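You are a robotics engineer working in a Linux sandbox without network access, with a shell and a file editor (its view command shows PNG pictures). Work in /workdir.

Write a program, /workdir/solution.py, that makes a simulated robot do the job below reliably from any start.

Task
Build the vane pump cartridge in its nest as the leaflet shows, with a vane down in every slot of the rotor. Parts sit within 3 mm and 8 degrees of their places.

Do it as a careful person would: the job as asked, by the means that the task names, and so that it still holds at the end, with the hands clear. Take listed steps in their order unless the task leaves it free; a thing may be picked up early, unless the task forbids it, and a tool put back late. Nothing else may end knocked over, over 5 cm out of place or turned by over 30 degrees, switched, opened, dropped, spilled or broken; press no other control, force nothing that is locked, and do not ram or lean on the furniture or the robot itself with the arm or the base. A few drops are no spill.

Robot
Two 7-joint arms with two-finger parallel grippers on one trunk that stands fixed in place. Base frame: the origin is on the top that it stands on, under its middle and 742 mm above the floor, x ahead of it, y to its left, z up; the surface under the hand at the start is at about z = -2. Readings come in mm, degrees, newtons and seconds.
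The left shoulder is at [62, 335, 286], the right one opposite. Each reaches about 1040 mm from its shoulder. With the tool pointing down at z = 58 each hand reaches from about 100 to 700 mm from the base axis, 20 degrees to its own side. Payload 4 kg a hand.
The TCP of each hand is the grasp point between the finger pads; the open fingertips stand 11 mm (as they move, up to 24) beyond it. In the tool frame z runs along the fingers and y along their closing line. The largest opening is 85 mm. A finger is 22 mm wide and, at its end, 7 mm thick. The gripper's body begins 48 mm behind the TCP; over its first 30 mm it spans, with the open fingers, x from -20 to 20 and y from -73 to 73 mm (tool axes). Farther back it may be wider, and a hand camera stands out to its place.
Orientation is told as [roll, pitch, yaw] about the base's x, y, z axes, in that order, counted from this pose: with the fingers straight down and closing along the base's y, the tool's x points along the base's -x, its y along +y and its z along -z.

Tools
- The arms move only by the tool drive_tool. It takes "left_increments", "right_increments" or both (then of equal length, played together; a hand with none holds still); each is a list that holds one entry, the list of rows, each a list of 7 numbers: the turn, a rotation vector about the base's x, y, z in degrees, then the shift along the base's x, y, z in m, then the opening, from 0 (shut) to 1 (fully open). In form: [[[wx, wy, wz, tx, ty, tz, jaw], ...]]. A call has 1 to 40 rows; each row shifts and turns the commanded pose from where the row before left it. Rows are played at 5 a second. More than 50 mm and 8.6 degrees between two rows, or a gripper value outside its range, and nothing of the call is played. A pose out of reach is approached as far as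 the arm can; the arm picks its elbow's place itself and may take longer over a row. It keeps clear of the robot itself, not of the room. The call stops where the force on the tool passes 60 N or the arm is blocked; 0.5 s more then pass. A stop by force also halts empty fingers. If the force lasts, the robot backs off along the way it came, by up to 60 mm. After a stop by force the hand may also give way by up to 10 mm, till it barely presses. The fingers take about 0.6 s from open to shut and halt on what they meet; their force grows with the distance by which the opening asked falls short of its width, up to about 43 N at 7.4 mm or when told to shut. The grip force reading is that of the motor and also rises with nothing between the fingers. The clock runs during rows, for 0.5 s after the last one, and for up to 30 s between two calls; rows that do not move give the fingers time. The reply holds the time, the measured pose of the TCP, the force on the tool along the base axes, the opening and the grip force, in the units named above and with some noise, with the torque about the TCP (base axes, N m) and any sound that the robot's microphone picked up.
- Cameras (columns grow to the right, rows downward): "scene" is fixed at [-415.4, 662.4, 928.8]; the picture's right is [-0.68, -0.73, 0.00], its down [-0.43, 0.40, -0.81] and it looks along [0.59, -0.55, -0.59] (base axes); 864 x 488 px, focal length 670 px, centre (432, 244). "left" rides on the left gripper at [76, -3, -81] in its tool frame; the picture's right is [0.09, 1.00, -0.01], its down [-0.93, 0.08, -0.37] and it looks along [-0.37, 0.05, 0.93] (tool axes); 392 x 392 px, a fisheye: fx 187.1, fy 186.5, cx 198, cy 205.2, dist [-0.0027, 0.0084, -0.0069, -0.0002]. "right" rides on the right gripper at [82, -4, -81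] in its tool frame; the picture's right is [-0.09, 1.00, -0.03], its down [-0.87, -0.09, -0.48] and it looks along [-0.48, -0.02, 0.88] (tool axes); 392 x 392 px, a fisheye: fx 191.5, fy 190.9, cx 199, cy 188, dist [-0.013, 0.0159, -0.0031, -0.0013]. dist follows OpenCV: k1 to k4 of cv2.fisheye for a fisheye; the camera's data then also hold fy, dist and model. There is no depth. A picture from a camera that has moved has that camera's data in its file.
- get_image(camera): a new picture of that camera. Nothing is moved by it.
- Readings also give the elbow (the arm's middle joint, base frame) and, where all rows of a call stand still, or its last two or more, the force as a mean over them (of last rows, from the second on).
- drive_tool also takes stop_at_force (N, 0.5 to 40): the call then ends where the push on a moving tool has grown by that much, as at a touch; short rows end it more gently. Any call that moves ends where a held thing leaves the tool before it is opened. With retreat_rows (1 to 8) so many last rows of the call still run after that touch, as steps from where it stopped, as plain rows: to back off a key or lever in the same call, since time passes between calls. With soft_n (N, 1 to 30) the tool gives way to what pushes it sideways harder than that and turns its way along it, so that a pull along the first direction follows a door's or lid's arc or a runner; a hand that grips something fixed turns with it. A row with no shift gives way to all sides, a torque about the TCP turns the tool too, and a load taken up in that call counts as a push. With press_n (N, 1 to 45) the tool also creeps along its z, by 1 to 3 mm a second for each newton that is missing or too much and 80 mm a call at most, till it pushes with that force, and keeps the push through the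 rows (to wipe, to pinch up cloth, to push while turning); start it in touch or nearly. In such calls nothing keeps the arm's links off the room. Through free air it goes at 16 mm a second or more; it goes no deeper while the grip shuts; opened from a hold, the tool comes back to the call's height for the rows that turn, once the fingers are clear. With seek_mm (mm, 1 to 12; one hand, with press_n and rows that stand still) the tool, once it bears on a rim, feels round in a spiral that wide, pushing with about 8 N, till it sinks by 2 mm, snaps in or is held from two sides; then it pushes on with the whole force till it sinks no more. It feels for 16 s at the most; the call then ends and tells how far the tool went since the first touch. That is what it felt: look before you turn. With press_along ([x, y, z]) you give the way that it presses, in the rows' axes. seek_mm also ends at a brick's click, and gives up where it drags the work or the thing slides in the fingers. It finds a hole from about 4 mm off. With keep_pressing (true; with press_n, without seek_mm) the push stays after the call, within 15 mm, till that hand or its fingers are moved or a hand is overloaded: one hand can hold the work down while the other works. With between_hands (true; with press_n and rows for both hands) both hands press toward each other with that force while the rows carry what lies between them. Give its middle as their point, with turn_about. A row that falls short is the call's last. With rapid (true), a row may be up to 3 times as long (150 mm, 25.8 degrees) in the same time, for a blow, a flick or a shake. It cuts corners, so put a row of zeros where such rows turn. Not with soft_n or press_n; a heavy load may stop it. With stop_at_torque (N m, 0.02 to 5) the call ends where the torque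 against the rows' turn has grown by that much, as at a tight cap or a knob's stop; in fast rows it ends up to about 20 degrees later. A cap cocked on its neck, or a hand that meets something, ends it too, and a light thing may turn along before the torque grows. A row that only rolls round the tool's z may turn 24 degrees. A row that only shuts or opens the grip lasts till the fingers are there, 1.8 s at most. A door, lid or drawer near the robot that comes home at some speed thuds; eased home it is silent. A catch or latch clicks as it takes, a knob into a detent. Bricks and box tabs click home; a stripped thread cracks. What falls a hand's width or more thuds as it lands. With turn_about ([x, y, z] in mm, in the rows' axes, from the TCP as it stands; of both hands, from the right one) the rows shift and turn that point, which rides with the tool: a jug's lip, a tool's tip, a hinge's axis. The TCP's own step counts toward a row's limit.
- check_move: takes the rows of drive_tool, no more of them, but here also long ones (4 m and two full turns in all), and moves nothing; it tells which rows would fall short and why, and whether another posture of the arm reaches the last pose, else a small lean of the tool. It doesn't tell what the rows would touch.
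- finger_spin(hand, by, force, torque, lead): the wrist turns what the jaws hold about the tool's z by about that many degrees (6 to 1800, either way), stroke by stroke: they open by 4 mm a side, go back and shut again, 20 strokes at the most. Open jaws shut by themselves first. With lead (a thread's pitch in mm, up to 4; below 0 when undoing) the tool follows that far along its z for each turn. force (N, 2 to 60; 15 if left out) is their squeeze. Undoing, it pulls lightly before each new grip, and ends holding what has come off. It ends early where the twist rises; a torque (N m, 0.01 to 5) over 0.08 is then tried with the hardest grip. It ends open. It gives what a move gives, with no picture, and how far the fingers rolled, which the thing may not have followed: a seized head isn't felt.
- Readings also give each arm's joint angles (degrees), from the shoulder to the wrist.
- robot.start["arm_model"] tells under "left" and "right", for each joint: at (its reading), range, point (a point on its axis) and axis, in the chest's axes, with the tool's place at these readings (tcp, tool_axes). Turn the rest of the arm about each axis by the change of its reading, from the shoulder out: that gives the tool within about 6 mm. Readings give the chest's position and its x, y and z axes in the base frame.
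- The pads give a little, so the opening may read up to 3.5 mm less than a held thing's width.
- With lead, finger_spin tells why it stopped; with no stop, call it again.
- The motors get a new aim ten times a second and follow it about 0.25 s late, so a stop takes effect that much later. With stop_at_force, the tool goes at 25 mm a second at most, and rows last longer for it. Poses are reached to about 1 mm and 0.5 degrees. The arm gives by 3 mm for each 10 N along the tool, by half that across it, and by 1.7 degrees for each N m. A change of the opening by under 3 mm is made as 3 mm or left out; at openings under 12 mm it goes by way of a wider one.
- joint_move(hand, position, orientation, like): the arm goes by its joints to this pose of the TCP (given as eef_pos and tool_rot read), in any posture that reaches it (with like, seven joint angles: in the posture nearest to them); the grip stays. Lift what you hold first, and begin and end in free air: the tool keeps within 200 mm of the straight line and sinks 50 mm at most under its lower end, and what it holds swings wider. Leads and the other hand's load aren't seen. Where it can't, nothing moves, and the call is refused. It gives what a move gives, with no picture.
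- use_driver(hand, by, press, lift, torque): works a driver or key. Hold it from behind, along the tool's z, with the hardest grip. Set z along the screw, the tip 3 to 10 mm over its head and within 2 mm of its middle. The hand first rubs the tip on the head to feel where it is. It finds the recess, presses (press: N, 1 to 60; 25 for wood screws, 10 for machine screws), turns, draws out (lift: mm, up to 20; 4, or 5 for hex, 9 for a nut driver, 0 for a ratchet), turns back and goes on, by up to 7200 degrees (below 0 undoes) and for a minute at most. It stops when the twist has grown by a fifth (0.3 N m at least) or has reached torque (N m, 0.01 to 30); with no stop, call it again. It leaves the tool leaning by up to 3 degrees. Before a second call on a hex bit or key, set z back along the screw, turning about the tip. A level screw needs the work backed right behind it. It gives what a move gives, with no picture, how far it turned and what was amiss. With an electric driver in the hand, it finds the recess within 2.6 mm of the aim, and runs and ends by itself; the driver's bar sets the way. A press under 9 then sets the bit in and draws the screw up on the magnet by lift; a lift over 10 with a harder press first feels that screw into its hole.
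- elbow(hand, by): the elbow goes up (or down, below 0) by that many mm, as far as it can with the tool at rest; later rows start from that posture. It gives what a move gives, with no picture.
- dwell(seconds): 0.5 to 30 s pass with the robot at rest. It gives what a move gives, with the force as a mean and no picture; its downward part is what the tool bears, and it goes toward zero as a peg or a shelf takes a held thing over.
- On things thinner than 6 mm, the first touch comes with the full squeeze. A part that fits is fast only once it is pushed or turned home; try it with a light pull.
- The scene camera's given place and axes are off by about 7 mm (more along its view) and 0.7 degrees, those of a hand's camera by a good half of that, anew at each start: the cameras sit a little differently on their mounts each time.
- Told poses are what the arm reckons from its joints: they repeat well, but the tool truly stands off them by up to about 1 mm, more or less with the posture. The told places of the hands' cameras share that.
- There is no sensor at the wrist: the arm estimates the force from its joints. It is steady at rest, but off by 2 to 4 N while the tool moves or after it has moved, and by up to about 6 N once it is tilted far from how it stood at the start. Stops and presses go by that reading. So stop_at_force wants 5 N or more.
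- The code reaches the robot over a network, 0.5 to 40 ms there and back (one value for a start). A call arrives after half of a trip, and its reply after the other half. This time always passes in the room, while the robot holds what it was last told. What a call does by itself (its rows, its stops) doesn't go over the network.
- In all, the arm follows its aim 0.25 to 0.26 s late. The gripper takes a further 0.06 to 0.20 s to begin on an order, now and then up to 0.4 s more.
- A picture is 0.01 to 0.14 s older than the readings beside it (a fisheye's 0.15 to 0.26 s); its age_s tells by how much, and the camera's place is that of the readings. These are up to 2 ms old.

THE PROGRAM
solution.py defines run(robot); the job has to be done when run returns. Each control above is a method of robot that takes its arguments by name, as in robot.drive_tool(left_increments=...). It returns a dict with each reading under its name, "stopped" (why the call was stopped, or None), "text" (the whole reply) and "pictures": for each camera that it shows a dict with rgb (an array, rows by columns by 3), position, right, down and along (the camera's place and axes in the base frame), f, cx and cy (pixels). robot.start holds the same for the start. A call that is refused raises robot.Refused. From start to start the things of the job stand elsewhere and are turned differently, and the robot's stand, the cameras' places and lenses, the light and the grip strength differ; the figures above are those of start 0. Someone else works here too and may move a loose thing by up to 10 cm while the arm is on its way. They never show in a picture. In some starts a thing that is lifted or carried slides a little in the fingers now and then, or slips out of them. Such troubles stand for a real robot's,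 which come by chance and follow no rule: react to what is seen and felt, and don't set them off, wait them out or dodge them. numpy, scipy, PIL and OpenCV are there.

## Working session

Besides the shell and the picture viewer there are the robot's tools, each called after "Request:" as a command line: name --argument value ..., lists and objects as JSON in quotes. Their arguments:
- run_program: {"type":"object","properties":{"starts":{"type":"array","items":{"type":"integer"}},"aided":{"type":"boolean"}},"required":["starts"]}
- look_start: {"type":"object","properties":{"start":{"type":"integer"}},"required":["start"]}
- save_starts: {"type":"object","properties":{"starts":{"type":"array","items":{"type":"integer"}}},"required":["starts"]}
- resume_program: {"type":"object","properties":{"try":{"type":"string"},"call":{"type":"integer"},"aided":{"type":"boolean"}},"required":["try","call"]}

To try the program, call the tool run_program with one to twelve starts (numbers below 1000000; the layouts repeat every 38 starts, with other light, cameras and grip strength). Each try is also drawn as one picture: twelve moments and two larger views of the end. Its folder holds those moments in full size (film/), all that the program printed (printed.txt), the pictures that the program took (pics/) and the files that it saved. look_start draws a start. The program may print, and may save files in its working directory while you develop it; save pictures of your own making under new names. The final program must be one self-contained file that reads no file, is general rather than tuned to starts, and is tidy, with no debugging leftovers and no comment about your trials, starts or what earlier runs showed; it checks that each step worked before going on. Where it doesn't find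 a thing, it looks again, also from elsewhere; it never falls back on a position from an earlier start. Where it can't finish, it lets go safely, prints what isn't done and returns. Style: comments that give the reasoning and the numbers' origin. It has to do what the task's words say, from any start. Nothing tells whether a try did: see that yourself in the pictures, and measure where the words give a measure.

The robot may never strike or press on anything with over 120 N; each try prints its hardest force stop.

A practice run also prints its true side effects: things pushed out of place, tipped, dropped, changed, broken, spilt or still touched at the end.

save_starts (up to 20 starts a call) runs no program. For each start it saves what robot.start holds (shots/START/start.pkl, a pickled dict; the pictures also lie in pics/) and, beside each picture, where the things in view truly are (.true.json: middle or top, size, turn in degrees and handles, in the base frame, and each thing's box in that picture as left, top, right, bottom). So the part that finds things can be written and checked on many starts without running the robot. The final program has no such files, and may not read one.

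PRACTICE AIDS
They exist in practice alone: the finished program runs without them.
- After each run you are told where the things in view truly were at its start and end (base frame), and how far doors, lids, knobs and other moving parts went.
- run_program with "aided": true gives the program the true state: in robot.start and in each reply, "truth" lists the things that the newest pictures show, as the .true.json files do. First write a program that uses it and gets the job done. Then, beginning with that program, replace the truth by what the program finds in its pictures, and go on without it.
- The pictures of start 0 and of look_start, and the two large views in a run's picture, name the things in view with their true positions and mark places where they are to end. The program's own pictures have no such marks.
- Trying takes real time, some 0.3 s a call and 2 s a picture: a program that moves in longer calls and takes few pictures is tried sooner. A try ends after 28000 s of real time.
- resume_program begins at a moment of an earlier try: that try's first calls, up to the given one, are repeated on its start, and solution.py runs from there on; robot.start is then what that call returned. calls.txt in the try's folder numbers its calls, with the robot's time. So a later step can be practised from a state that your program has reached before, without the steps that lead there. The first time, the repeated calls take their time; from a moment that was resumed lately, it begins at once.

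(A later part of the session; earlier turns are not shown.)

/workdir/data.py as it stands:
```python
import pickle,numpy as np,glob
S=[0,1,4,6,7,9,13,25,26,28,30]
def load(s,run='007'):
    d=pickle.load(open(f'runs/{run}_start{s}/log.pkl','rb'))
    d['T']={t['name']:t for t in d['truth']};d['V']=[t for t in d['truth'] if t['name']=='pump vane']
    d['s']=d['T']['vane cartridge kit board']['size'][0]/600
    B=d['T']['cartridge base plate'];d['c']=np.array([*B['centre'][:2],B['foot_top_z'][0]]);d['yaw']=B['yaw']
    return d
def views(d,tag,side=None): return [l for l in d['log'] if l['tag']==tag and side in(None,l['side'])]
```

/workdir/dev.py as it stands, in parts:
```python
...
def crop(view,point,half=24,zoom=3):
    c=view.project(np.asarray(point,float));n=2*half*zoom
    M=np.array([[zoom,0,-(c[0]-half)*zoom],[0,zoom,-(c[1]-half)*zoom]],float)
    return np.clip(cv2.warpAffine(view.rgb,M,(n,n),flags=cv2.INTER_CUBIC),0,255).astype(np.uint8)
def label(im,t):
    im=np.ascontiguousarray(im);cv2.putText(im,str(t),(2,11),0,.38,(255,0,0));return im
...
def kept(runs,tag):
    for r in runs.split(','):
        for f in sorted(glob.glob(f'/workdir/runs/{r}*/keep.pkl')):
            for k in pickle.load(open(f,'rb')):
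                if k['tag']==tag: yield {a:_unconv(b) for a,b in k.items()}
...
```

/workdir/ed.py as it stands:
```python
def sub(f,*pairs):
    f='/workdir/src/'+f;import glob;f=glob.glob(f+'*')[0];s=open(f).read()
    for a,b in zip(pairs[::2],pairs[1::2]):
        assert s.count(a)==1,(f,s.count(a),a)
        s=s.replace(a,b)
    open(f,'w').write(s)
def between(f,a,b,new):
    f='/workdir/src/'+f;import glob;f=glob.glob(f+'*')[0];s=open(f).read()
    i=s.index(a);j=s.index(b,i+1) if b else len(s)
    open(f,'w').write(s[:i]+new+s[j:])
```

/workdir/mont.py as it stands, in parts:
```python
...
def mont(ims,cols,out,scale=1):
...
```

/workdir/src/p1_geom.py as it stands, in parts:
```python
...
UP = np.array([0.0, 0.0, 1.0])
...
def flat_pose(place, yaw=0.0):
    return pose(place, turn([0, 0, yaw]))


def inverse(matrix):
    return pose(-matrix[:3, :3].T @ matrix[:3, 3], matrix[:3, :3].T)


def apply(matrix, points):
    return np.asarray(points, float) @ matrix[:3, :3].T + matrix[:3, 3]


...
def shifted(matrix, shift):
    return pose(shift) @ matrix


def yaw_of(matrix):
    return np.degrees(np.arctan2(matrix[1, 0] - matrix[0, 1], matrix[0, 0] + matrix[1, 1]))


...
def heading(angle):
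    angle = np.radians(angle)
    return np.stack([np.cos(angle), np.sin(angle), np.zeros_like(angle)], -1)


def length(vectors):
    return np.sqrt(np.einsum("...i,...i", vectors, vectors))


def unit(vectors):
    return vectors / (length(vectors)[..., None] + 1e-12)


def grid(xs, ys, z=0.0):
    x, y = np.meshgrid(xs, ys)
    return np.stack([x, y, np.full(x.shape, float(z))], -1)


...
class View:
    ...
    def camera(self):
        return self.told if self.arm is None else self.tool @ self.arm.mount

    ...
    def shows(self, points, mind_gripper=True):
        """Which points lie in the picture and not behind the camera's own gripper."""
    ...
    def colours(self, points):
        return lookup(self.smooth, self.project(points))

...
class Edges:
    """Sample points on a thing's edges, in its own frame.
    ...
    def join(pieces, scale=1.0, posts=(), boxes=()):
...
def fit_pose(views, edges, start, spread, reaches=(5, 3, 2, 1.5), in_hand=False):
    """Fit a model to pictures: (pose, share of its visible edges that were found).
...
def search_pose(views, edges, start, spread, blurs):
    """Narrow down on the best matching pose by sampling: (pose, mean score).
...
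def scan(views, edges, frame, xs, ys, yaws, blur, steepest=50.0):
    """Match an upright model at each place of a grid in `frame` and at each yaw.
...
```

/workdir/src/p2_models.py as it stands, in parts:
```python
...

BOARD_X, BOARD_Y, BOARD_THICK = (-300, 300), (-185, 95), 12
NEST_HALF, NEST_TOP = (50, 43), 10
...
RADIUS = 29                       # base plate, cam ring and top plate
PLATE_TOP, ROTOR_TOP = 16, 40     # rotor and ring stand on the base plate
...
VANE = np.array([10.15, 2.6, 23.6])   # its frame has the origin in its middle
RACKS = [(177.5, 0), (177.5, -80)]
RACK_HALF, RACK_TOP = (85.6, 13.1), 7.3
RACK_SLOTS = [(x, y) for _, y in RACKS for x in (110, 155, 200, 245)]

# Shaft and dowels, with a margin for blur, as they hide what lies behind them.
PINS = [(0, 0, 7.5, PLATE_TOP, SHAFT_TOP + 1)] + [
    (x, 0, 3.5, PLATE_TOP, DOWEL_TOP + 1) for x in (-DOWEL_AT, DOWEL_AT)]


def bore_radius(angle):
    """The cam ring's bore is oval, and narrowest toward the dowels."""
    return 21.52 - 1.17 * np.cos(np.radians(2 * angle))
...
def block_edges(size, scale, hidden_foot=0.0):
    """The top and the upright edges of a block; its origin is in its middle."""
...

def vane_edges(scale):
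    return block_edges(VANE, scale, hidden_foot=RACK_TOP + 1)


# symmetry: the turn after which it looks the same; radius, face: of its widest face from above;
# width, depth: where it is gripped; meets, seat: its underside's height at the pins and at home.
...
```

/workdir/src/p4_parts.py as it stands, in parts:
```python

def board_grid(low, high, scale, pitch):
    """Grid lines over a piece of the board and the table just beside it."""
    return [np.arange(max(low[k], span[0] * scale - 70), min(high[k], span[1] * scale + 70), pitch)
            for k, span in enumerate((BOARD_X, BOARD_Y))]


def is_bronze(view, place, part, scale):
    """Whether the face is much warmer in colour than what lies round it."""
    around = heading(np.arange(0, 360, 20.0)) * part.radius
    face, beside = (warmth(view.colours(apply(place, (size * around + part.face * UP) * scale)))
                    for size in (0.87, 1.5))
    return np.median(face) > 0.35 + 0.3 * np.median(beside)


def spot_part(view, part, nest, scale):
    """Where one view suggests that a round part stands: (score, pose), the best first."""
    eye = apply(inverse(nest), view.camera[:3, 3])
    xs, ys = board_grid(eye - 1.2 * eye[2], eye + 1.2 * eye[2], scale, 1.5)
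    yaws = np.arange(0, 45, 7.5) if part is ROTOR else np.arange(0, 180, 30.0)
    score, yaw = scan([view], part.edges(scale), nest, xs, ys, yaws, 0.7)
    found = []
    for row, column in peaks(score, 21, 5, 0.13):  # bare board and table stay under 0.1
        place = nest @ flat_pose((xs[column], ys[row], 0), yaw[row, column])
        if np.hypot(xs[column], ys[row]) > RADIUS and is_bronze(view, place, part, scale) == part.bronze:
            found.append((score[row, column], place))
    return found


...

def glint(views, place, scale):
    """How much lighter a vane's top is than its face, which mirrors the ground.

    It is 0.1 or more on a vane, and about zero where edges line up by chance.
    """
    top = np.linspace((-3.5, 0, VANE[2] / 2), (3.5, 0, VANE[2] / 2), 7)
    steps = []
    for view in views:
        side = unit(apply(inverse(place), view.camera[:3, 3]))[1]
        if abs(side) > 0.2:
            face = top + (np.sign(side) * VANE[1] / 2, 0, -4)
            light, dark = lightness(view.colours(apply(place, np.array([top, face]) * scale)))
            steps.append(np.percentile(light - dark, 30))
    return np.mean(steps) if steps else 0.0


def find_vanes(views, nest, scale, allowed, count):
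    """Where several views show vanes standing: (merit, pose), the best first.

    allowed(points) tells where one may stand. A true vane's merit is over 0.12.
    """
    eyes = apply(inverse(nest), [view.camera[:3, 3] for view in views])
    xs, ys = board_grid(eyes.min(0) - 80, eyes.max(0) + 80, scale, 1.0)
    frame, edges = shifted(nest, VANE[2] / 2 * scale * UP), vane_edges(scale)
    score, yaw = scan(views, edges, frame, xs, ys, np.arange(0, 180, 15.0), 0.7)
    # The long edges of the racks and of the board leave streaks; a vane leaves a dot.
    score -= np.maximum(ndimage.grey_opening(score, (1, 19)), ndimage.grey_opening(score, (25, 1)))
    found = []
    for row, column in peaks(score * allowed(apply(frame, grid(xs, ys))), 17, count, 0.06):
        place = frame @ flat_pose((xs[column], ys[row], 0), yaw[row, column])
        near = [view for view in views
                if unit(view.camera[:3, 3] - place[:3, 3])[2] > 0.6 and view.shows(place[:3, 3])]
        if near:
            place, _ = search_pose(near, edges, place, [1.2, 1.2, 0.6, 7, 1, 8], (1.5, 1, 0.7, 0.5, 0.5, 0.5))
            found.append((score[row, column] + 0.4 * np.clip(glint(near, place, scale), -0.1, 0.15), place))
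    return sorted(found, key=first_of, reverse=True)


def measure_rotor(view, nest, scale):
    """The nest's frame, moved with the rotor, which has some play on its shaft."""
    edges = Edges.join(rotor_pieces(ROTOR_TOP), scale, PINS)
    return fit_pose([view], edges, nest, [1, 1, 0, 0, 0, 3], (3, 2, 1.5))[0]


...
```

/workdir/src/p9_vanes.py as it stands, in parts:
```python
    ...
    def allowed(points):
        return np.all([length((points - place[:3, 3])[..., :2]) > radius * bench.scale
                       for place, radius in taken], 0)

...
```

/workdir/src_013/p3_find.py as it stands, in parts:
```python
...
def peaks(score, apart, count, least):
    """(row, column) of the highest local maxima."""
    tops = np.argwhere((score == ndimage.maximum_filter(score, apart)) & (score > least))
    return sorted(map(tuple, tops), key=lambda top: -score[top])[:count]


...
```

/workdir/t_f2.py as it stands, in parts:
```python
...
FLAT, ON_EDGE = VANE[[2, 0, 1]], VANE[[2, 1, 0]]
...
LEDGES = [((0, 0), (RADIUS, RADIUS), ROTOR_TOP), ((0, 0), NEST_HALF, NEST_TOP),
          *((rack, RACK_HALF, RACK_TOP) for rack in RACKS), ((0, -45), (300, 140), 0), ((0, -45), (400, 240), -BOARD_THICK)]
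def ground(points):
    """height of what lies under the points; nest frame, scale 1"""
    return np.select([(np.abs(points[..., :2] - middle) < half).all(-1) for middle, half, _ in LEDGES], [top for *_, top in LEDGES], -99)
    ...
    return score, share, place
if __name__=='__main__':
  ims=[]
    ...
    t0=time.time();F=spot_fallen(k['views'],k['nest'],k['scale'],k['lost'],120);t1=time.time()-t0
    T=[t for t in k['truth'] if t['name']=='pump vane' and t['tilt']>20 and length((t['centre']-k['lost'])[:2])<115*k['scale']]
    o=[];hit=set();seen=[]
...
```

```bash
cd /workdir && cat > t_f3.py <<'E'
from dev import *
import time
from t_f2 import FLAT,ON_EDGE,LEDGES,ground
def ended(size, scale):
    half = size / 2
    beyond = [Edges(grid(x * (half[0] + np.arange(2.5, 9, 1.5)), (-half[1], half[1]), half[2]).reshape(-1, 3), (0., 1, 0), (1., 0, 0)) for x in (-1, 1)]
    return Edges.join([block_edges(size, 1, hidden_foot=size[2])] + beyond, scale)
def spot_fallen(views, nest, scale, point, radius):
    centre = apply(inverse(nest), point)[:2] / scale
    found = []
    for middle, half, top in LEDGES:
        low, high = np.maximum(np.subtract(middle, half), centre - radius), np.minimum(np.add(middle, half), centre + radius)
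        xs, ys = (np.arange(a * scale - 22, b * scale + 22) for a, b in zip(low, high))
        spots = grid(xs, ys) / scale
        here = (ground(spots) == top) & (length(spots[..., :2] - centre) < radius)
        if not here.any(): continue
        for size in (FLAT, ON_EDGE):
            frame = shifted(nest, (top + size[2] / 2) * scale * UP)
            score, yaw = scan(views, ended(size, scale), frame, xs, ys, np.arange(0, 180, 7.5), 0.7)
            for row, column in peaks(score * here, 11, 8, 0.06):
                found.append((score[row, column], size, frame @ flat_pose((xs[column], ys[row], 0), yaw[row, column])))
    return sorted(found, key=first_of, reverse=True)
def feats(views, size, place, scale):
    half = size / 2
    out=[]
    for view in views:
        if not view.shows(place[:3,3]): continue
        w=max(half[1] - 1.5, 0)
        col=lambda xs,ys: np.log(8+np.maximum(0,view.colours(apply(place, grid(xs,ys,half[2]).reshape(-1,3) * scale))))
        xs,ys=np.linspace(-10, 10, 9), np.linspace(-w, w, 3)
        inner=col(xs,ys)
        sides=[]
        for s in (-1,1):
            sides.append(np.median(np.max([length(col(xs,[s*(half[1]+d)])-col(xs,[s*w])) for d in (0.3,1.5)],0)))
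            sides.append(np.median(np.max([length(col([s*(half[0]+d)],ys)-col([s*10],ys)) for d in (0.3,1.5)],0)))
        out.append([inner.mean(1).std(),*sides])
    if not out: return 9,0
    o=np.median(out,0);return o[0],o[1:].min()
def refine(views, size, place, scale):
    edges = block_edges(size, scale, size[2])
    views=[v for v in views if v.shows(place[:3,3])] or views
    place, score = search_pose(views, edges, place, [1, 1, 1.5, 4, 8, 4], (1.5, 1, 0.7, 0.5))
    place, share = fit_pose(views, edges, place, [1, 1, 1, 3, 3, 3], (1.5, 1.5))
    return score, share, place
if __name__=='__main__':
  D=[]
  for i,k in enumerate(kept('016',sys.argv[1])):
    if sys.argv[1]=='close': k['lost']=np.array(k['true']['centre'])+(1,2,0)
    R_=120 if sys.argv[1]=='wide' else 60
    t0=time.time();F=spot_fallen(k['views'],k['nest'],k['scale'],k['lost'],R_);t1=time.time()-t0
    T=[t for t in k['truth'] if t['name']=='pump vane' and t['tilt']>20 and length((t['centre']-k['lost'])[:2])<(R_+3)*k['scale']]
    o=[];hit=set();seen=[]
    for sc,size,P in F[:14]:
        s2,sh,P=refine(k['views'],size,P,k['scale'])
        d=[length(t['centre']-P[:3,3]) for t in T];ok=bool(d) and min(d)<2.6
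        if ok: hit.add(np.argmin(d))
        tag='T' if ok else 'n' if d and min(d)<13 else 'F'
        f=feats(k['views'],size,P,k['scale'])
        D.append((i,tag,size is FLAT,sc,s2,sh,*f,P,crop(k['views'][0 if R_>99 else 3],P[:3,3],20,3)))
        o.append('%s%s%d/%d/%d/%d/%d'%(tag,'f' if size is FLAT else 'e',sc*100,s2*100,sh*100,100*f[0],100*f[1]))
    print(i,'miss',[(apply(inverse(k['nest']),t['centre'])/k['scale']).astype(int).tolist() for j,t in enumerate(T) if j not in hit],' '.join([x for x in o if x[0]=='T'][-2:]+[x for x in o if x[0]=='F'][:3]+[x for x in o if x[0]=='n'][:1]))
  pickle.dump(D,open(f'v/D_{sys.argv[1]}.pkl','wb'))
E
python t_f3.py wide > v/w.txt & python t_f3.py close > v/c.txt; wait; cat v/w.txt v/c.txt
```

```text
0 miss [] Te29/67/80/3/92 Ff32/52/60/2/9 Fe28/53/74/8/12 Ff24/29/37/14/6
1 miss [[14, -8, 45]] Ff34/53/56/3/7 Ff30/48/52/2/1 Ff27/37/47/1/1
2 miss [] Tf32/77/100/10/131 Te28/67/84/3/102 Ff31/51/60/2/10 Fe29/54/68/11/11 Ff23/28/32/13/4 ne20/53/72/1/10
3 miss [] Tf36/78/92/6/156 Te27/63/84/1/107 Ff32/48/44/2/1 Fe31/47/39/29/20 Ff31/48/60/4/1 ne32/54/70/1/13
4 miss [] Tf36/78/92/8/141 Te31/69/81/2/94 Fe34/53/65/12/38 Ff33/49/54/1/1 Ff31/48/58/3/1 ne31/55/71/1/7
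5 miss [] Tf39/78/100/6/139 Ff29/37/48/36/0 Ff29/37/54/1/0 Ff29/48/52/2/1
6 miss [] Te27/67/86/2/88 Tf26/62/89/9/128 Ff31/52/51/2/3 Fe30/59/76/11/8 Ff27/36/42/1/0 ne30/55/70/3/29
7 miss [] Tf31/73/92/9/115 Ff24/42/63/51/114 Ff24/34/46/49/145 Ff24/57/71/0/1 nf20/41/55/58/44
8 miss [] Tf41/77/99/5/70 Ff31/52/63/2/7 Ff30/51/58/1/0 Ff27/38/45/0/1
9 miss [] Tf30/68/89/5/71 Tf29/62/87/10/25 Ff31/51/50/2/2 Ff30/48/48/1/1 Ff28/39/53/24/1
10 miss [[63, -20, 0]] Tf29/64/75/11/106 Ff32/52/47/1/1 Fe32/52/66/8/18 Ff27/41/48/26/7 nf33/67/75/10/89
11 miss [[-4, -11, 40], [120, 3, 8]] Tf42/79/95/6/146 Ff34/53/77/3/3 Ff32/51/56/1/1 Fe26/48/50/21/19
12 miss [[120, 3, 8], [168, -4, 8]] Tf24/57/92/9/13 Tf23/56/85/23/43 Ff32/53/71/1/2 Ff31/49/53/1/1 Ff29/37/58/1/1
13 miss [[120, 3, 8], [168, -4, 8]] Tf41/82/99/2/161 Tf27/65/83/4/79 Ff33/53/69/1/3 Ff32/48/53/1/1 Ff25/50/68/50/119 nf23/28/51/24/6
14 miss [] Tf34/71/80/11/127 Tf29/72/90/6/107 Ff31/50/52/0/0 Fe28/57/72/7/45 Ff27/54/71/2/4 ne23/58/74/3/50
15 miss [] Ff35/57/56/1/5 Ff33/54/54/2/4 Ff31/53/71/2/7
16 miss [] Tf31/71/88/0/67 Ff34/53/59/0/6 Ff33/51/58/2/0 Fe30/57/73/3/13 nf23/42/60/58/101
17 miss [] Tf38/75/92/2/140 Tf25/62/80/1/42 Ff35/52/51/1/0 Fe32/52/68/13/21 Ff29/38/46/0/0 nf22/43/59/56/100
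18 miss [] Tf32/72/87/0/79 Tf30/71/92/2/72 Ff33/52/63/1/0 Ff32/47/52/0/0 Fe30/57/64/5/18 nf26/47/60/52/81
19 miss [[10, -9, 41]] Tf28/66/85/1/74 Tf20/48/80/6/53 Fe25/55/69/4/33 Ff25/53/50/0/0 Ff22/34/48/44/113 nf25/45/47/49/126
20 miss [[10, -9, 41]] Tf35/74/90/0/88 Tf20/59/78/2/26 Ff34/53/59/1/0 Ff32/48/51/0/0 Fe30/57/79/6/18 nf28/50/60/53/149
21 miss [[10, -9, 41], [140, 6, 9]] Tf30/68/90/0/49 Tf27/65/88/7/63 Ff32/49/61/3/0 Ff32/49/47/0/0 Ff30/37/59/1/0 nf30/43/71/47/42
22 miss [[235, -72, 9], [140, 6, 9]] Ff33/50/58/4/0 Ff32/39/45/1/0 Ff32/39/47/42/0
23 miss [] Ff28/38/43/13/6 Ff28/49/50/1/0 Ff28/37/60/16/4
24 miss [] Te32/57/86/1/9 Ff29/40/49/2/2 Ff28/49/53/0/0 Ff28/37/59/13/11 nf27/36/53/22/21
25 miss [] Te37/74/100/1/105 Ff31/51/55/0/1 Ff30/49/49/1/0 Ff29/37/54/16/8
26 miss [] Tf29/71/77/1/82 Ff32/48/54/0/0 Fe31/57/71/6/7 Ff21/49/67/60/118
27 miss [[125, -43, 3]] Tf36/72/89/2/58 Te27/53/76/1/16 Ff28/39/46/45/1 Ff28/49/34/0/0 Ff27/34/64/19/8 ne37/75/94/2/113
28 miss [[-18, 17, 40]] Tf39/81/100/2/109 Te38/73/100/1/103 Ff32/50/49/1/0 Ff31/50/57/0/1 Fe29/40/41/48/24
29 miss [[-18, 17, 40]] Tf39/80/89/3/112 Te37/74/100/2/108 Ff32/51/51/1/0 Ff30/47/50/0/0 Ff29/37/44/29/0
30 miss [[-18, 17, 40], [125, -43, 3]] Tf38/81/99/3/99 Ff32/50/49/0/0 Fe31/53/57/5/14 Fe31/40/42/44/25
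31 miss [] Tf39/79/99/3/108 Ff34/54/54/1/3 Ff32/57/60/3/2 Fe30/53/77/10/7 ne21/46/39/19/18
32 miss [] Tf42/79/100/1/100 Ff31/51/50/1/0 Ff30/53/57/1/1 Ff30/36/47/2/0
33 miss [] Tf37/77/97/3/88 Ff34/54/55/1/4 Fe31/48/62/15/17 Ff26/35/53/19/7 ne21/55/66/1/13
34 miss [[40, -1, 14]] Tf46/81/100/1/141 Tf39/80/99/2/112 Ff31/54/61/1/3 Ff31/50/48/1/3 Ff29/32/50/8/3
35 miss [] Tf38/76/100/5/83 Tf30/64/78/0/74 Ff34/54/54/1/3 Ff27/54/70/62/171 Ff27/34/59/19/9 ne31/54/68/15/23
36 miss [[-9, 15, 41]] Tf42/80/99/2/115 Te25/77/98/1/116 Ff33/50/55/0/1 Ff31/51/56/1/1 Ff31/40/62/14/11 ne26/49/52/26/16
37 miss [[40, -1, 14]] Tf28/68/78/0/81 Te24/54/67/1/26 Ff32/51/43/1/1 Ff31/58/59/2/1 Ff30/37/35/1/0 ne30/55/73/8/4
38 miss [[40, -1, 14]] Tf40/79/99/3/105 Tf27/65/71/0/81 Ff32/51/46/1/1 Ff31/57/60/4/1 Ff29/37/38/1/1 ne30/53/74/13/7
39 miss [] Tf34/71/99/6/62 Ff34/51/62/3/4 Ff34/50/48/3/1 Fe32/51/51/2/17
40 miss [] Tf36/75/100/3/74 Tf25/55/91/3/19 Ff34/49/51/4/1 Fe32/52/58/19/17 Ff30/31/37/11/4
41 miss [[100, -68, 9]] Tf36/73/100/3/69 Tf36/72/99/4/88 Ff33/50/51/3/1 Ff31/40/44/18/3 Ff30/35/49/19/7
42 miss [[100, -68, 9]] Tf36/74/98/5/88 Tf25/49/58/5/12 Fe31/42/68/8/26 Ff29/30/47/18/13 Ff29/38/49/20/4 nf26/40/59/6/1
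43 miss [] Tf27/51/60/4/13 Tf23/51/87/4/25 Ff30/43/48/16/11 Ff29/34/52/2/0 Ff29/32/36/1/0 ne29/46/64/8/23
44 miss [[104, 6, 9]] Tf20/53/89/3/24 Te19/48/84/3/64 Fe24/47/49/18/4 Fe22/58/76/4/8 Ff22/50/71/54/140 nf29/35/48/12/3
45 miss [[100, -68, 9], [35, -28, 14], [104, 6, 9], [59, 19, 6]] Tf33/70/99/5/71 Tf31/73/99/4/86 Ff28/33/32/1/0 Fe23/50/44/15/13 Fe23/59/69/4/6 ne30/50/65/14/8
46 miss [[100, -68, 9], [104, 6, 9], [59, 19, 6]] Tf32/76/100/3/108 Te29/60/95/3/95 Ff30/34/48/2/0 Ff29/35/52/2/0 Ff29/39/53/18/7 ne27/47/56/10/18
0 miss [[14, -8, 45]] Ff23/46/66/59/124 Ff21/45/72/56/71 Ff20/42/57/53/119 ne30/64/82/3/69
1 miss [] Tf37/80/88/7/165 Ff29/50/54/3/7 Fe25/42/42/34/8 Ff21/34/35/8/6 ne15/55/81/2/23
2 miss [] Tf36/81/88/5/168 Te23/72/83/4/56 Ff27/45/46/1/0 Fe27/46/33/37/47 Ff23/34/26/0/1 ne26/53/71/2/6
3 miss [] Tf37/79/86/9/162 Ff28/50/54/2/1 Ff26/49/52/2/1 Ff24/36/48/42/1 ne15/36/52/4/14
4 miss [] Tf32/79/89/11/173 Te25/55/71/6/13 Ff27/50/45/1/0 Fe27/45/51/25/6 Ff22/34/37/41/1 ne25/56/72/2/24
5 miss [] Tf32/76/92/7/120 Ff26/41/64/54/140 Ff24/33/39/55/129 Fe19/22/55/49/72 nf22/41/54/51/64
6 miss [] Tf43/80/92/4/162 Ff28/51/57/3/6 Ff25/37/36/1/1 Ff24/37/36/1/1 nf21/36/44/13/4
7 miss [] Tf39/79/88/11/165 Ff27/47/42/0/1 Ff24/38/43/0/1 Ff24/34/31/37/0 ne16/52/71/7/13
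8 miss [] Tf43/81/99/10/166 Tf19/53/85/12/22 Ff27/48/52/1/1 Ff23/32/51/14/7 Ff22/29/46/9/7 nf20/31/53/13/3
9 miss [] Tf23/54/78/11/37 Tf21/52/73/5/26 Ff25/36/49/24/18 Ff25/35/40/1/1 Ff25/35/26/53/1 ne16/41/59/29/3
10 miss [] Tf41/83/99/3/166 Tf19/56/87/7/11 Ff29/49/50/1/1 Fe20/45/50/39/17 Fe18/41/46/40/9 nf21/35/53/10/6
11 miss [] Tf37/76/88/9/155 Tf33/76/78/8/94 Ff16/25/40/13/11 Fe16/30/53/59/132 Fe16/22/48/72/61 nf21/46/61/50/135
12 miss [] Tf30/69/90/0/61 Ff28/52/66/56/162 Ff19/43/71/61/61 Ff17/25/36/34/4 nf22/42/57/54/117
13 miss [] Tf40/83/97/2/145 Tf28/69/89/2/58 Fe28/50/56/12/18 Ff22/48/71/56/130 Ff19/44/74/51/61 nf20/41/59/53/116
14 miss [] Tf32/75/88/1/95 Tf28/68/87/0/47 Ff22/33/56/46/94 Fe18/20/50/42/36 Ff18/23/40/34/4 nf27/48/55/60/98
15 miss [[10, -9, 41]] Tf28/66/83/0/47 Tf20/53/71/2/40 Ff22/38/52/51/115 Ff19/34/53/48/100 Ff16/28/46/35/9 nf27/49/57/60/123
16 miss [[10, -9, 41]] Tf37/77/88/0/75 Tf21/59/84/4/45 Ff25/40/52/52/96 Fe19/4/3/1/1 Ff18/33/54/32/33 nf27/51/65/47/119
17 miss [[10, -9, 41]] Tf32/72/92/0/72 Tf21/54/81/5/56 Ff26/40/46/52/82 Ff17/33/50/32/7 Ff16/34/54/29/34 nf27/50/66/46/120
18 miss [] Tf20/50/80/4/14 Te17/28/59/2/2 Ff28/48/45/2/0 Ff27/37/38/2/0 Ff26/36/30/1/0
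19 miss [] Tf26/56/65/4/18 Ff28/48/43/2/1 Ff26/36/37/2/1 Ff25/36/39/39/1 ne19/40/58/67/70
20 miss [[201, -8, 12]] Ff25/49/63/4/13 Ff24/36/61/19/14 Ff23/33/59/18/8 ne30/57/77/6/39
21 miss [] Te36/78/90/0/121 Ff26/46/47/0/0 Ff25/38/47/47/0 Ff25/38/46/44/0
22 miss [] Tf29/71/80/0/90 Fe21/43/53/31/55 Ff21/45/62/64/108 Fe18/32/57/43/39 nf15/27/55/65/54
23 miss [[201, -8, 12]] Tf39/77/79/1/127 Ff22/46/47/0/0 Ff21/32/35/3/0 Ff20/36/45/1/1 ne24/51/66/1/31
24 miss [] Tf36/79/74/5/113 Te35/73/91/2/117 Ff26/51/53/1/1 Ff26/46/46/0/1 Ff24/37/46/31/0 nf16/19/31/17/6
25 miss [] Tf37/78/79/4/108 Ff27/52/53/1/1 Ff25/37/39/39/1 Ff25/37/45/1/1 ne13/44/55/1/2
26 miss [] Tf40/83/90/1/131 Ff30/57/59/4/8 Ff29/53/50/0/4 Ff24/34/27/3/1 ne18/50/66/1/6
27 miss [] Tf40/81/98/2/117 Te23/70/94/0/135 Ff31/52/51/0/2 Fe27/47/58/6/8 Ff21/49/58/53/141 ne20/47/67/2/10
28 miss [] Tf39/82/96/1/124 Te22/77/90/1/117 Ff29/49/46/1/3 Ff24/35/49/18/11 Fe19/18/39/2/5 ne24/37/70/5/19
29 miss [] Tf32/66/81/0/76 Te16/56/86/3/131 Ff29/56/70/60/163 Ff22/29/41/50/58 Ff20/49/57/59/117 ne15/46/63/0/1
30 miss [] Tf36/75/99/4/106 Ff31/55/54/1/7 Ff29/51/53/2/1 Ff27/36/45/20/8
31 miss [] Tf36/75/100/6/112 Tf25/58/88/7/29 Ff26/32/53/19/10 Ff25/31/46/7/1 Ff25/34/38/3/1 ne19/40/60/3/12
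32 miss [] Tf39/76/98/5/109 Ff27/36/42/31/1 Ff27/35/48/7/3 Ff26/32/49/7/4 ne24/49/67/2/9
33 miss [] Tf36/78/99/5/105 Tf25/49/72/7/24 Ff28/36/32/28/0 Ff28/36/39/1/1 Ff23/32/32/2/1 nf24/39/53/10/1
34 miss [] Tf33/74/93/5/88 Tf26/52/77/8/35 Ff23/31/34/3/2 Fe22/40/48/13/18 Ff21/26/28/1/1 nf23/38/46/9/3
35 miss [] Tf33/73/99/5/98 Te26/63/94/2/101 Ff19/39/62/59/140 Ff19/48/71/63/139 Ff18/29/54/57/110 ne26/49/55/14/19
36 miss [] Tf22/70/99/5/85 Tf15/62/94/7/59 Ff21/33/37/2/1 Fe16/40/57/31/137 Ff15/25/41/42/2 nf24/37/51/12/1
37 miss [] Tf27/51/78/6/27 Tf18/64/96/11/57 Ff26/33/42/2/1 Fe16/45/49/20/8 Fe16/27/60/5/5 nf24/37/60/9/1
```

```bash
cd /workdir && python - <<'E'
from dev import *
D=pickle.load(open('v/D_wide.pkl','rb'))
F=sorted([d for d in D if d[1]=='F'],key=lambda d:-d[3])[:120:5]
D+=pickle.load(open('v/D_close.pkl','rb'))
m=lambda d:d[4]+0.1*np.clip(np.log((d[7]+.02)/(d[6]+.03)),-2,2)-max(0,d[6]-.12)
G=sorted([d for d in D if d[1]=='F'],key=lambda d:-m(d))[:12]+sorted([d for d in D if d[1]=='n'],key=lambda d:-m(d))[:24]+sorted([d for d in D if d[1]=='T'],key=m)[:24]
mont([label(d[-1],'%s%d %d y%d'%(d[1],d[2],d[3]*100,yaw_of(d[-2]))) for d in F]+[label(d[-1],'%s%d %d #%d'%(d[1],d[2],m(d)*100,d[0])) for d in G],12,'v/a.png')
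E
```

```text
(no output)
```

View /workdir/v/a.png

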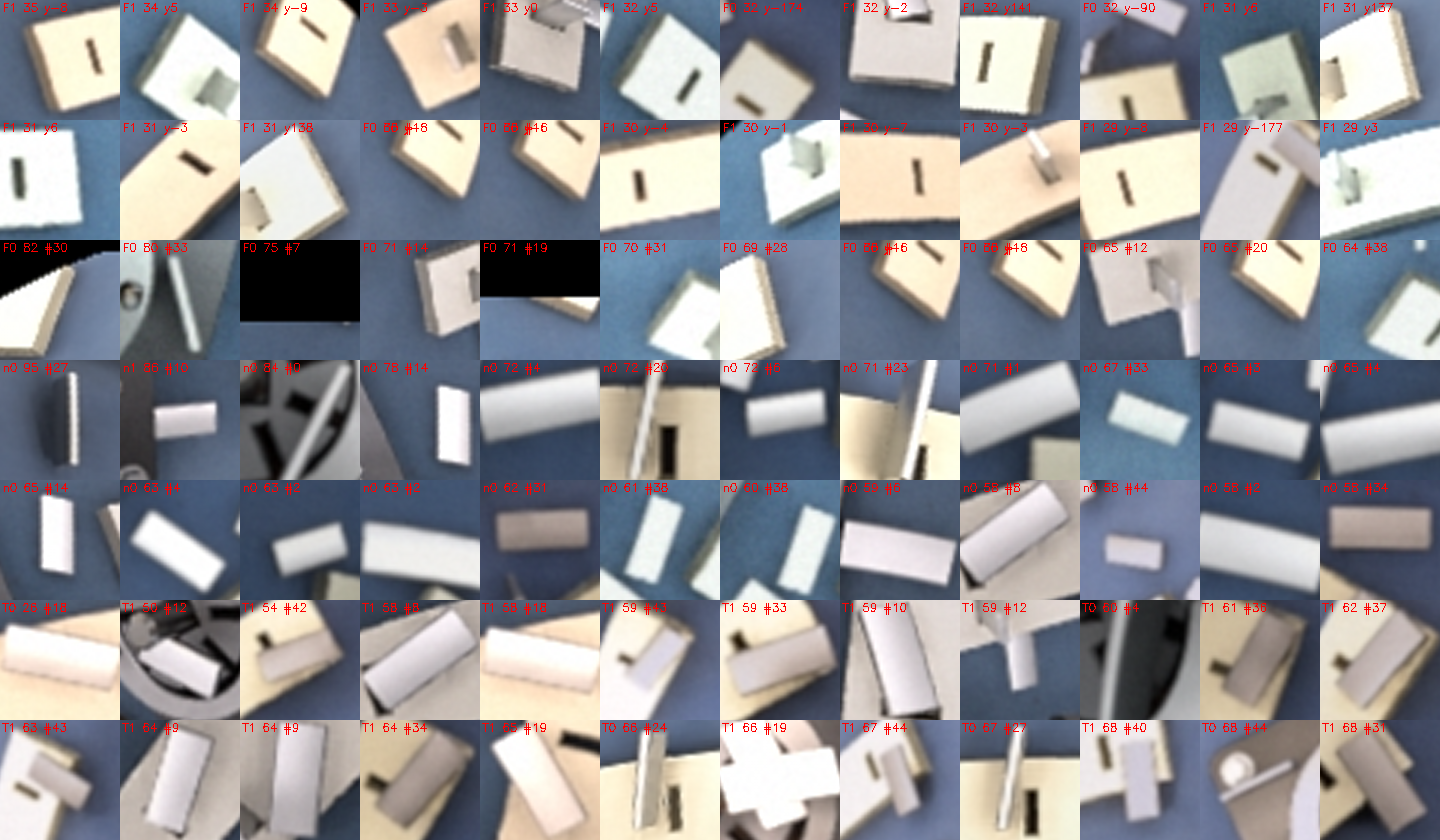

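```bash
cd /workdir && python - <<'E'
from ed import *
sub('p2','''RACK_SLOTS = [(x, y) for _, y in RACKS for x in (110, 155, 200, 245)]
''','''RACK_SLOTS = [(x, y) for _, y in RACKS for x in (110, 155, 200, 245)]

# A fallen vane's size, with x along its length and z up, and what it may come to rest
# on: (middle, half size, height) of the cartridge, the nest, the racks, the board and the table.
FLAT, ON_EDGE = VANE[[2, 0, 1]], VANE[[2, 1, 0]]
BOARD = ((0, -45), (300, 140), 0)
LEDGES = [((0, 0), (RADIUS, RADIUS), ROTOR_TOP), ((0, 0), NEST_HALF, NEST_TOP),
          *((rack, RACK_HALF, RACK_TOP) for rack in RACKS), BOARD, ((0, -45), (370, 210), -BOARD_THICK)]
''','BOARD_X, BOARD_Y, BOARD_THICK = (-300, 300), (-185, 95), 12','BOARD_THICK = 12')
between('p2','def vane_edges','# symmetry:','''def vane_edges(size, scale):
    """A rack may hide its foot."""
    return block_edges(size, scale, hidden_foot=RACK_TOP + 1)


def over(ledge, points, margin=0.0):
    """Which points of the nest's frame lie over the ledge."""
    return (np.abs(points[..., :2] - ledge[0]) < np.add(ledge[1], margin)).all(-1)


''')
between('p4','def board_grid','def is_bronze','''def ledge_grid(ledge, low, high, scale, pitch):
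    """Grid lines over a piece of the ledge, with room for a thing that juts over its rim."""
    middle, half = np.array(ledge[:2]) * scale
    return [np.arange(max(low[k], middle[k] - half[k] - 15), min(high[k], middle[k] + half[k] + 15), pitch)
            for k in (0, 1)]


''')
sub('p4','board_grid(eye - 1.2','ledge_grid(LEDGES[-1], eye - 1.2')
between('p4','def find_vanes','def measure_rotor','''def distinctness(views, size, place, scale):
    """From 0 to 1: how far a fallen vane's top is of one colour and stands out on all four sides."""
    half = size / 2
    normals = heading(np.arange(0.0, 360, 90))[:, None]
    spans = np.linspace(-1, 1, 7)[:, None] * normals[..., [1, 0, 2]]
    inside = (normals + spans) * np.maximum(half - 1.6, 0) + half[2] * UP
    points = np.array([inside] + [inside + normals * (np.minimum(half, 1.6) + out) for out in (0.3, 1.5)])
    marks = []
    for view in views:
        colours = np.log(np.maximum(view.colours(apply(place, points * scale)), 0) + 8)
        steps = colours[0] - colours[1:]
        # On edge it is lighter than its faces; flat on a white rack it may be the darker one.
        steps = (steps.sum(-1) / np.sqrt(3) if size is ON_EDGE else length(steps)).max(0)
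        mottle = colours[0].mean(-1).std()
        marks.append(np.tanh(np.percentile(steps, 35, axis=1).min() / (mottle + 0.06)) / (1 + (mottle / 0.25) ** 4))
    return max(np.mean(marks), 0)


def views_onto(views, place):
    """The views that look down onto the place at 50 degrees off the vertical or less."""
    return [view for view in views if unit(view.camera[:3, 3] - place[:3, 3])[2] > 0.6 and view.shows(place[:3, 3])]


def standing_vanes(views, frame, xs, ys, allowed, scale, count):
    frame, edges = shifted(frame, VANE[2] / 2 * scale * UP), vane_edges(VANE, scale)
    score, yaw = scan(views, edges, frame, xs, ys, np.arange(0, 180, 15.0), 0.7)
    # The long edges of the racks and of the board leave streaks; a vane leaves a dot.
    score -= np.maximum(ndimage.grey_opening(score, (1, 19)), ndimage.grey_opening(score, (25, 1)))
    for row, column in peaks(score * allowed, 17, count, 0.06):
        place = frame @ flat_pose((xs[column], ys[row], 0), yaw[row, column])
        if near := views_onto(views, place):
            place, _ = search_pose(near, edges, place, [1.2, 1.2, 0.6, 7, 1, 8], (1.5, 1, 0.7, 0.5, 0.5, 0.5))
            merit = score[row, column] + 0.4 * np.clip(glint(near, place, scale), -0.1, 0.15)
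            yield Vane(merit / 0.12, VANE, place)


def fallen_vanes(views, frame, xs, ys, allowed, scale, count):
    rough = []
    for size in (FLAT, ON_EDGE):
        raised = shifted(frame, size[2] / 2 * scale * UP)
        score, yaw = scan(views, vane_edges(size, scale), raised, xs, ys, np.arange(0, 180, 7.5), 0.7)
        for row, column in peaks(score * allowed, 7, 40 * count, 0.15):
            place = raised @ flat_pose((xs[column], ys[row], 0), yaw[row, column])
            if near := views_onto(views, place):
                rough.append((score[row, column] * distinctness(near, size, place, scale), size, place, near))
    for _, size, place, near in sorted(rough, key=first_of, reverse=True)[:count]:
        place, score = search_pose(near, vane_edges(size, scale), place, [1, 1, 1.5, 4, 8, 4], (1.5, 1, 0.7, 0.5))
        yield Vane(score * distinctness(near, size, place, scale) / 0.35, size, place)


def find_vanes(views, nest, scale, allowed, count, ledges, kinds):
    """The vanes that several views show on the ledges, the clearest first.

    allowed(points) tells where one may be; each of the kinds is a finder for one way of resting.
    """
    eyes = apply(inverse(nest), [view.camera[:3, 3] for view in views])
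    found = []
    for ledge in ledges:
        xs, ys = ledge_grid(ledge, eyes.min(0) - 100, eyes.max(0) + 100, scale, 1.0)
        frame, spots = shifted(nest, ledge[2] * scale * UP), grid(xs, ys)
        here = allowed(apply(frame, spots)) & over(ledge, spots / scale)
        if ledge[2] <= 0:  # nothing lies under the nest or under the board
            here &= ~over(BOARD if ledge[2] else LEDGES[1], spots / scale)
        if here.any():
            found += [vane for kind in kinds for vane in kind(views, frame, xs, ys, here, scale, count)]
    found.sort(key=first_of, reverse=True)
    # One vane may pass for another one, less clear, at another height or in another attitude.
    return [vane for k, vane in enumerate(found)
            if all(length((vane.place - better.place)[:2, 3]) > 9 for better in found[:k])]


''')
sub('p4','def glint(','''# merit: over 1 for a true vane that is seen from close by; size: VANE, FLAT or ON_EDGE.
Vane = namedtuple("Vane", "merit size place")


def glint(''')
E
cat > t_f4.py <<'E'
from dev import *
import time
D=[]
for i,k in enumerate(kept('016',sys.argv[1])):
    if sys.argv[1]=='close': k['lost']=np.array(k['true']['centre'])+(1,2,0)
    R_=120 if sys.argv[1]=='wide' else 60
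    t0=time.time();F=find_vanes(k['views'],k['nest'],k['scale'],lambda p:length((p-k['lost'])[...,:2])<R_,5,LEDGES,(standing_vanes,fallen_vanes));t1=time.time()-t0
    T=[t for t in k['truth'] if t['name']=='pump vane' and length((t['centre']-k['lost'])[:2])<(R_+3)]
    o=[];hit=set()
    for m,size,P in F:
        d=[length((t['centre']-P[:3,3])*(1,1,.6)) for t in T];ok=bool(d) and min(d)<2.8
        if ok: hit.add(np.argmin(d))
        tag=('T' if ok else 'n' if d and min(d)<13 else 'F')+('f' if size is FLAT else 'e' if size is ON_EDGE else 's')
        D.append((i,tag,m,P,crop(min(k['views'],key=lambda v:length((v.camera-P)[:2,3])),P[:3,3],20,3)))
        o.append('%s%d'%(tag,m*100)+('@%d'%((P-k['nest'])[2,3]/k['scale']-size[2]/2) if not ok else ''))
    print(i,'%.0fs'%t1,'miss',[(apply(inverse(k['nest']),t['centre'])/k['scale']).astype(int).tolist()+[t['tilt']] for j,t in enumerate(T) if j not in hit],' '.join([x for x in o if x[0]=='T']+[x for x in o if x[0]!='T'][:3]))
pickle.dump(D,open(f'v/D_{sys.argv[1]}.pkl','wb'))
E
python t_f4.py wide > v/w.txt & python t_f4.py close > v/c.txt; wait; cat v/w.txt v/c.txt
```

```text
0 10s miss [] Ts220 Te97 Fs154@11 Fs119@11 Fs103@40
1 6s miss [] Ts296 Ts244 Te216 Ts206 Ts199 Fs168@7 Fs160@9 Fs157@38
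2 9s miss [] Ts247 Tf211 Te98 Fs156@11 Fs125@11 Fs99@-1
3 11s miss [] Tf218 Tf218 Ts182 Te180 Fs129@9 Fs95@39 Fs81@36
4 10s miss [] Ts246 Ts223 Tf221 Tf220 Te138 Fs159@6 Fs148@39 Fs139@8
5 9s miss [[123, -99, 12, 0], [200, 0, 12, 0]] Ts310 Tf222 ns193@0 Fs161@6 Fs137@7
6 9s miss [[82, -42, 12, 0]] Tf211 Tf203 Tf131 Te97 ns246@0 Fs158@11 Fs94@12
7 11s miss [] Tf198 Fs145@2 Fs141@10 Fs129@7
8 8s miss [[199, -80, 11, 0], [199, 0, 11, 0]] Tf216 Ts215 Ts152 ns135@7 Fs123@9 Fs116@10
9 9s miss [[110, -80, 11, 7], [155, 0, 11, 0]] Tf150 Tf127 ns95@0 Fs95@39 Fs84@-1
10 10s miss [] Tf153 Tf131 Fs187@1 Fs169@11 Fs165@38
11 11s miss [[110, -80, 11, 7], [155, 0, 11, 0]] Tf218 Tf92 Tf87 ns130@0 Fs107@-1 Fs99@12
12 12s miss [[110, -80, 11, 7], [-4, -11, 40, 90]] Tf228 Ts156 Tf92 Tf79 Tf79 Fs123@11 Fs118@-2 Fs113@11
13 11s miss [[110, -80, 11, 7], [168, -4, 8, 90]] Tf236 Tf233 Tf137 Tf99 Fs159@7 Fs124@-2 Fs113@9
14 11s miss [] Tf236 Tf227 Tf157 Tf151 Fs146@1 Fs109@10 Fs107@-2
15 7s miss [[110, 0, 11, 0], [154, 0, 11, 0], [199, 0, 11, 0]] Ts292 Ts152 Ts133 Ts130 Fs100@1 ns94@5 ns84@4
16 10s miss [[110, 0, 11, 0]] Tf204 ns89@5 Fs89@-2 Fs87@39
17 10s miss [] Tf206 Tf173 Fs116@9 Fs95@39 ns92@38
18 11s miss [] Tf229 Tf207 Tf204 Fs160@12 Fs89@9 Fs80@39
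19 11s miss [[9, -12, 43, 90]] Tf144 Tf107 Tf61 Fs134@0 Fs126@12 Fs123@14
20 8s miss [[10, -9, 41, 91]] Tf230 Tf220 Tf212 Tf136 Fs90@0 Fs83@-3 Fs77@-1
21 8s miss [[10, -9, 41, 91]] Tf234 Tf198 Tf195 Tf182 Tf99 ns175@37 Fs136@-2 Fs92@12
22 7s miss [] Ts271 Tf143 Tf109 Fs148@0 Fs133@1 Fs108@1
23 6s miss [[108, -79, 11, 7], [153, -80, 11, 7], [198, 0, 11, 7]] Ts243 Ts142 ns194@0 Fs190@12 Fs87@40
24 6s miss [[108, -79, 11, 7], [153, -80, 11, 7], [197, -80, 11, 0], [152, 0, 11, 0], [201, -8, 12, 90]] Ts277 Ts259 ns183@0 ns166@6 ns114@7
25 7s miss [[108, -79, 11, 7], [153, -80, 11, 7], [152, 0, 11, 0]] Te212 ns224@-1 ns168@-1 ns151@0
26 9s miss [] Tf203 Fs151@9 Fs125@1 Fs121@-11
27 8s miss [[153, -80, 11, 7], [243, -80, 11, 7], [152, 0, 11, 0], [201, -8, 12, 90]] Te214 Tf164 Fs228@7 ns182@7 ns149@6
28 7s miss [[108, -79, 11, 7], [152, 0, 11, 0]] Tf230 Te209 Tf165 ns175@-1 ns141@0 Fs133@12
29 7s miss [[153, -80, 11, 7], [152, 0, 11, 0]] Tf229 Tf229 Te212 Tf131 ns200@-1 ns170@0 Fs123@40
30 6s miss [[2, -13, 27, 0]] Tf232 Tf166 Fs197@0 Fs146@39 Fs139@7
31 8s miss [] Ts255 Tf226 Ts162 Fs163@-13 Fs130@11 Fs124@1
32 5s miss [[200, -81, 11, 4], [110, 0, 11, 0], [155, 0, 11, 0], [200, 0, 11, 0], [245, 0, 11, 0]] Tf228 Ts179 Ts141 ns165@0 ns108@4 ns67@8
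33 8s miss [] Ts229 Tf221 Fs170@-12 Fs141@37 Fs138@-1
34 8s miss [[110, -80, 11, 0], [110, 0, 11, 0]] Ts236 Tf233 Tf230 Ts211 Te210 Fs212@11 Fs179@-1 Fs164@6
35 7s miss [] Ts261 Tf229 Tf177 Tf163 Fs140@-2 Fe121@9 Fs104@-3
36 5s miss [] Ts245 Tf235 Tf227 Te220 Tf215 Ts187 Ts138 Fs218@9 Fs166@6 Fs146@7
37 8s miss [] Ts251 Tf231 Tf227 Ts205 Tf195 Te126 Fs164@-14 Fs107@10 Fs101@12
38 8s miss [[6, -15, 27, 0]] Ts235 Tf231 Tf225 Ts191 Tf181 Te121 Fs144@-12 Fs119@43 Fs114@12
39 8s miss [] Ts305 Ts300 Ts226 Ts223 Tf200 Fs173@8 Fs130@42 Fs103@10
40 6s miss [] Ts311 Ts290 Ts243 Tf214 Tf146 Fs152@13 Fs152@-1 Ff139@-1
41 8s miss [] Ts261 Ts219 Ts212 Tf208 Tf207 Ts194 Tf143 Fs115@13 Fs103@12 Fs99@1
42 9s miss [] Ts284 Ts220 Tf210 Ts207 Tf198 Tf133 Tf94 Fs141@-2 Fs118@9 Fs92@13
43 8s miss [] Tf210 Tf201 Tf123 Tf108 Fs129@9 Fs107@13 Fs105@12
44 9s miss [[35, -28, 14, 90]] Tf206 Tf198 Tf132 Tf90 Fs175@12 ns85@0 Fs80@10
45 8s miss [[100, -68, 9, 90]] Tf211 Tf157 Tf126 Tf105 Te95 ns109@-1 Fs96@14 Fs93@13
46 8s miss [] Tf217 Tf209 Tf199 Tf175 Tf122 Tf100 Te51 Fs163@9 Fs116@10 Fs112@39
0 6s miss [[14, -8, 45, 90]] Fs132@12 Fs106@38 Fs98@13
1 5s miss [] Tf229 Ts170 Fs121@-1 ns98@0 Ff70@5
2 5s miss [] Tf230 Tf229 Te201 ns111@38 ns101@39 Fs52@8
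3 5s miss [] Tf215 Fs119@0 Fs98@0 Fs58@9
4 6s miss [[14, -8, 45, 90]] Ts238 Tf226 Tf221 Tf218 Fs134@0 Fs125@10 ns118@40
5 6s miss [] Tf207 Fs121@39 Fs95@37 Fs86@12
6 5s miss [] Tf217 Ts89 Fs109@1 Fs80@5 nf70@8
7 5s miss [] Tf189 Fs129@41 Fs105@11 Fs82@11
8 4s miss [[155, 0, 11, 0]] Tf214 Tf90 ns184@0 ns62@5 Fs51@2
9 4s miss [] Ts190 Tf129 Tf118 Fs81@0 Fs21@8 Ff19@7
10 6s miss [] Tf237 Tf227 Tf90 Fs100@-1 Fs93@3 ns79@-2
11 4s miss [] Tf241 Tf208 Tf159 Fs142@41 Fs124@10 Fs106@0
12 6s miss [] Tf191 Fs147@10 Fs119@11 Fs97@13
13 5s miss [] Tf237 Tf161 Fs150@10 Fs89@37 Fs72@38
14 7s miss [] Tf216 Tf212 Tf169 Fs117@12 Fs116@39 Fs109@12
15 7s miss [[10, -9, 41, 91]] Tf217 Tf173 Tf113 Fs169@12 Fs155@39 Fs116@12
16 6s miss [[10, -9, 41, 91]] Tf232 Tf219 Tf219 Tf143 Fs135@12 Fs106@39 Fs102@0
17 6s miss [[10, -9, 41, 91]] Tf220 Tf211 Tf201 Tf127 Fs123@12 Fs122@12 Fs89@9
18 4s miss [] Tf110 Fs88@0 Fs64@6 Fs56@2
19 3s miss [] Ts294 Tf131 Fs65@1 Fs52@0 Fs29@9
20 4s miss [[152, 0, 11, 0], [201, -8, 12, 90]] Ts151 ns229@0 ns73@4 Ff68@7
21 5s miss [] Te225 Ts184 Ts149 Ts121 Fs82@2 Fs59@2 ns50@4
22 6s miss [] Tf203 Fs127@11 Fs92@12 Fs91@13
23 6s miss [[201, -8, 12, 90]] Tf169 ns114@-1 Fs99@8 Fs34@-2
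24 5s miss [] Tf225 Te187 Ts166 Fs81@1 Fs23@0 Ff20@5
25 3s miss [] Tf220 Fs83@3 Fs78@2 Fs26@1
26 6s miss [] Tf237 Ts183 Ts109 Fs155@38 Fs110@2 Fs93@1
27 5s miss [] Tf232 Te151 Fs176@38 Fs103@10 Fs100@7
28 5s miss [] Tf239 Tf230 Te221 Ts167 Fs154@41 Fs87@-2 Fs69@8
29 5s miss [] Tf181 Te117 Fs108@12 Fs88@13 Fs80@13
30 5s miss [] Ts270 Ts243 Ts221 Tf214 Fs130@5 ns78@5 ns71@4
31 5s miss [] Ts243 Tf214 Ts205 Tf151 Fs119@2 ns90@1 Fs74@1
32 4s miss [] Ts232 Tf215 Ts211 Ts201 Fs52@4 Fs35@4 Fs25@7
33 4s miss [] Ts267 Tf222 Tf115 Fs106@0 Fs71@9 Fs56@8
34 4s miss [] Tf214 Tf211 Tf122 Fs99@39 Fs77@-1 Fs60@8
35 7s miss [] Tf207 Tf205 Te181 Fs160@41 Fs121@-1 Fs106@13
36 4s miss [] Tf216 Tf200 Tf167 Te148 Tf123 Fs147@37 Fs113@38 Fs111@0
37 8s miss [] Tf210 Tf208 Tf161 Tf133 ns102@2 Fs83@12 Fs73@1
```

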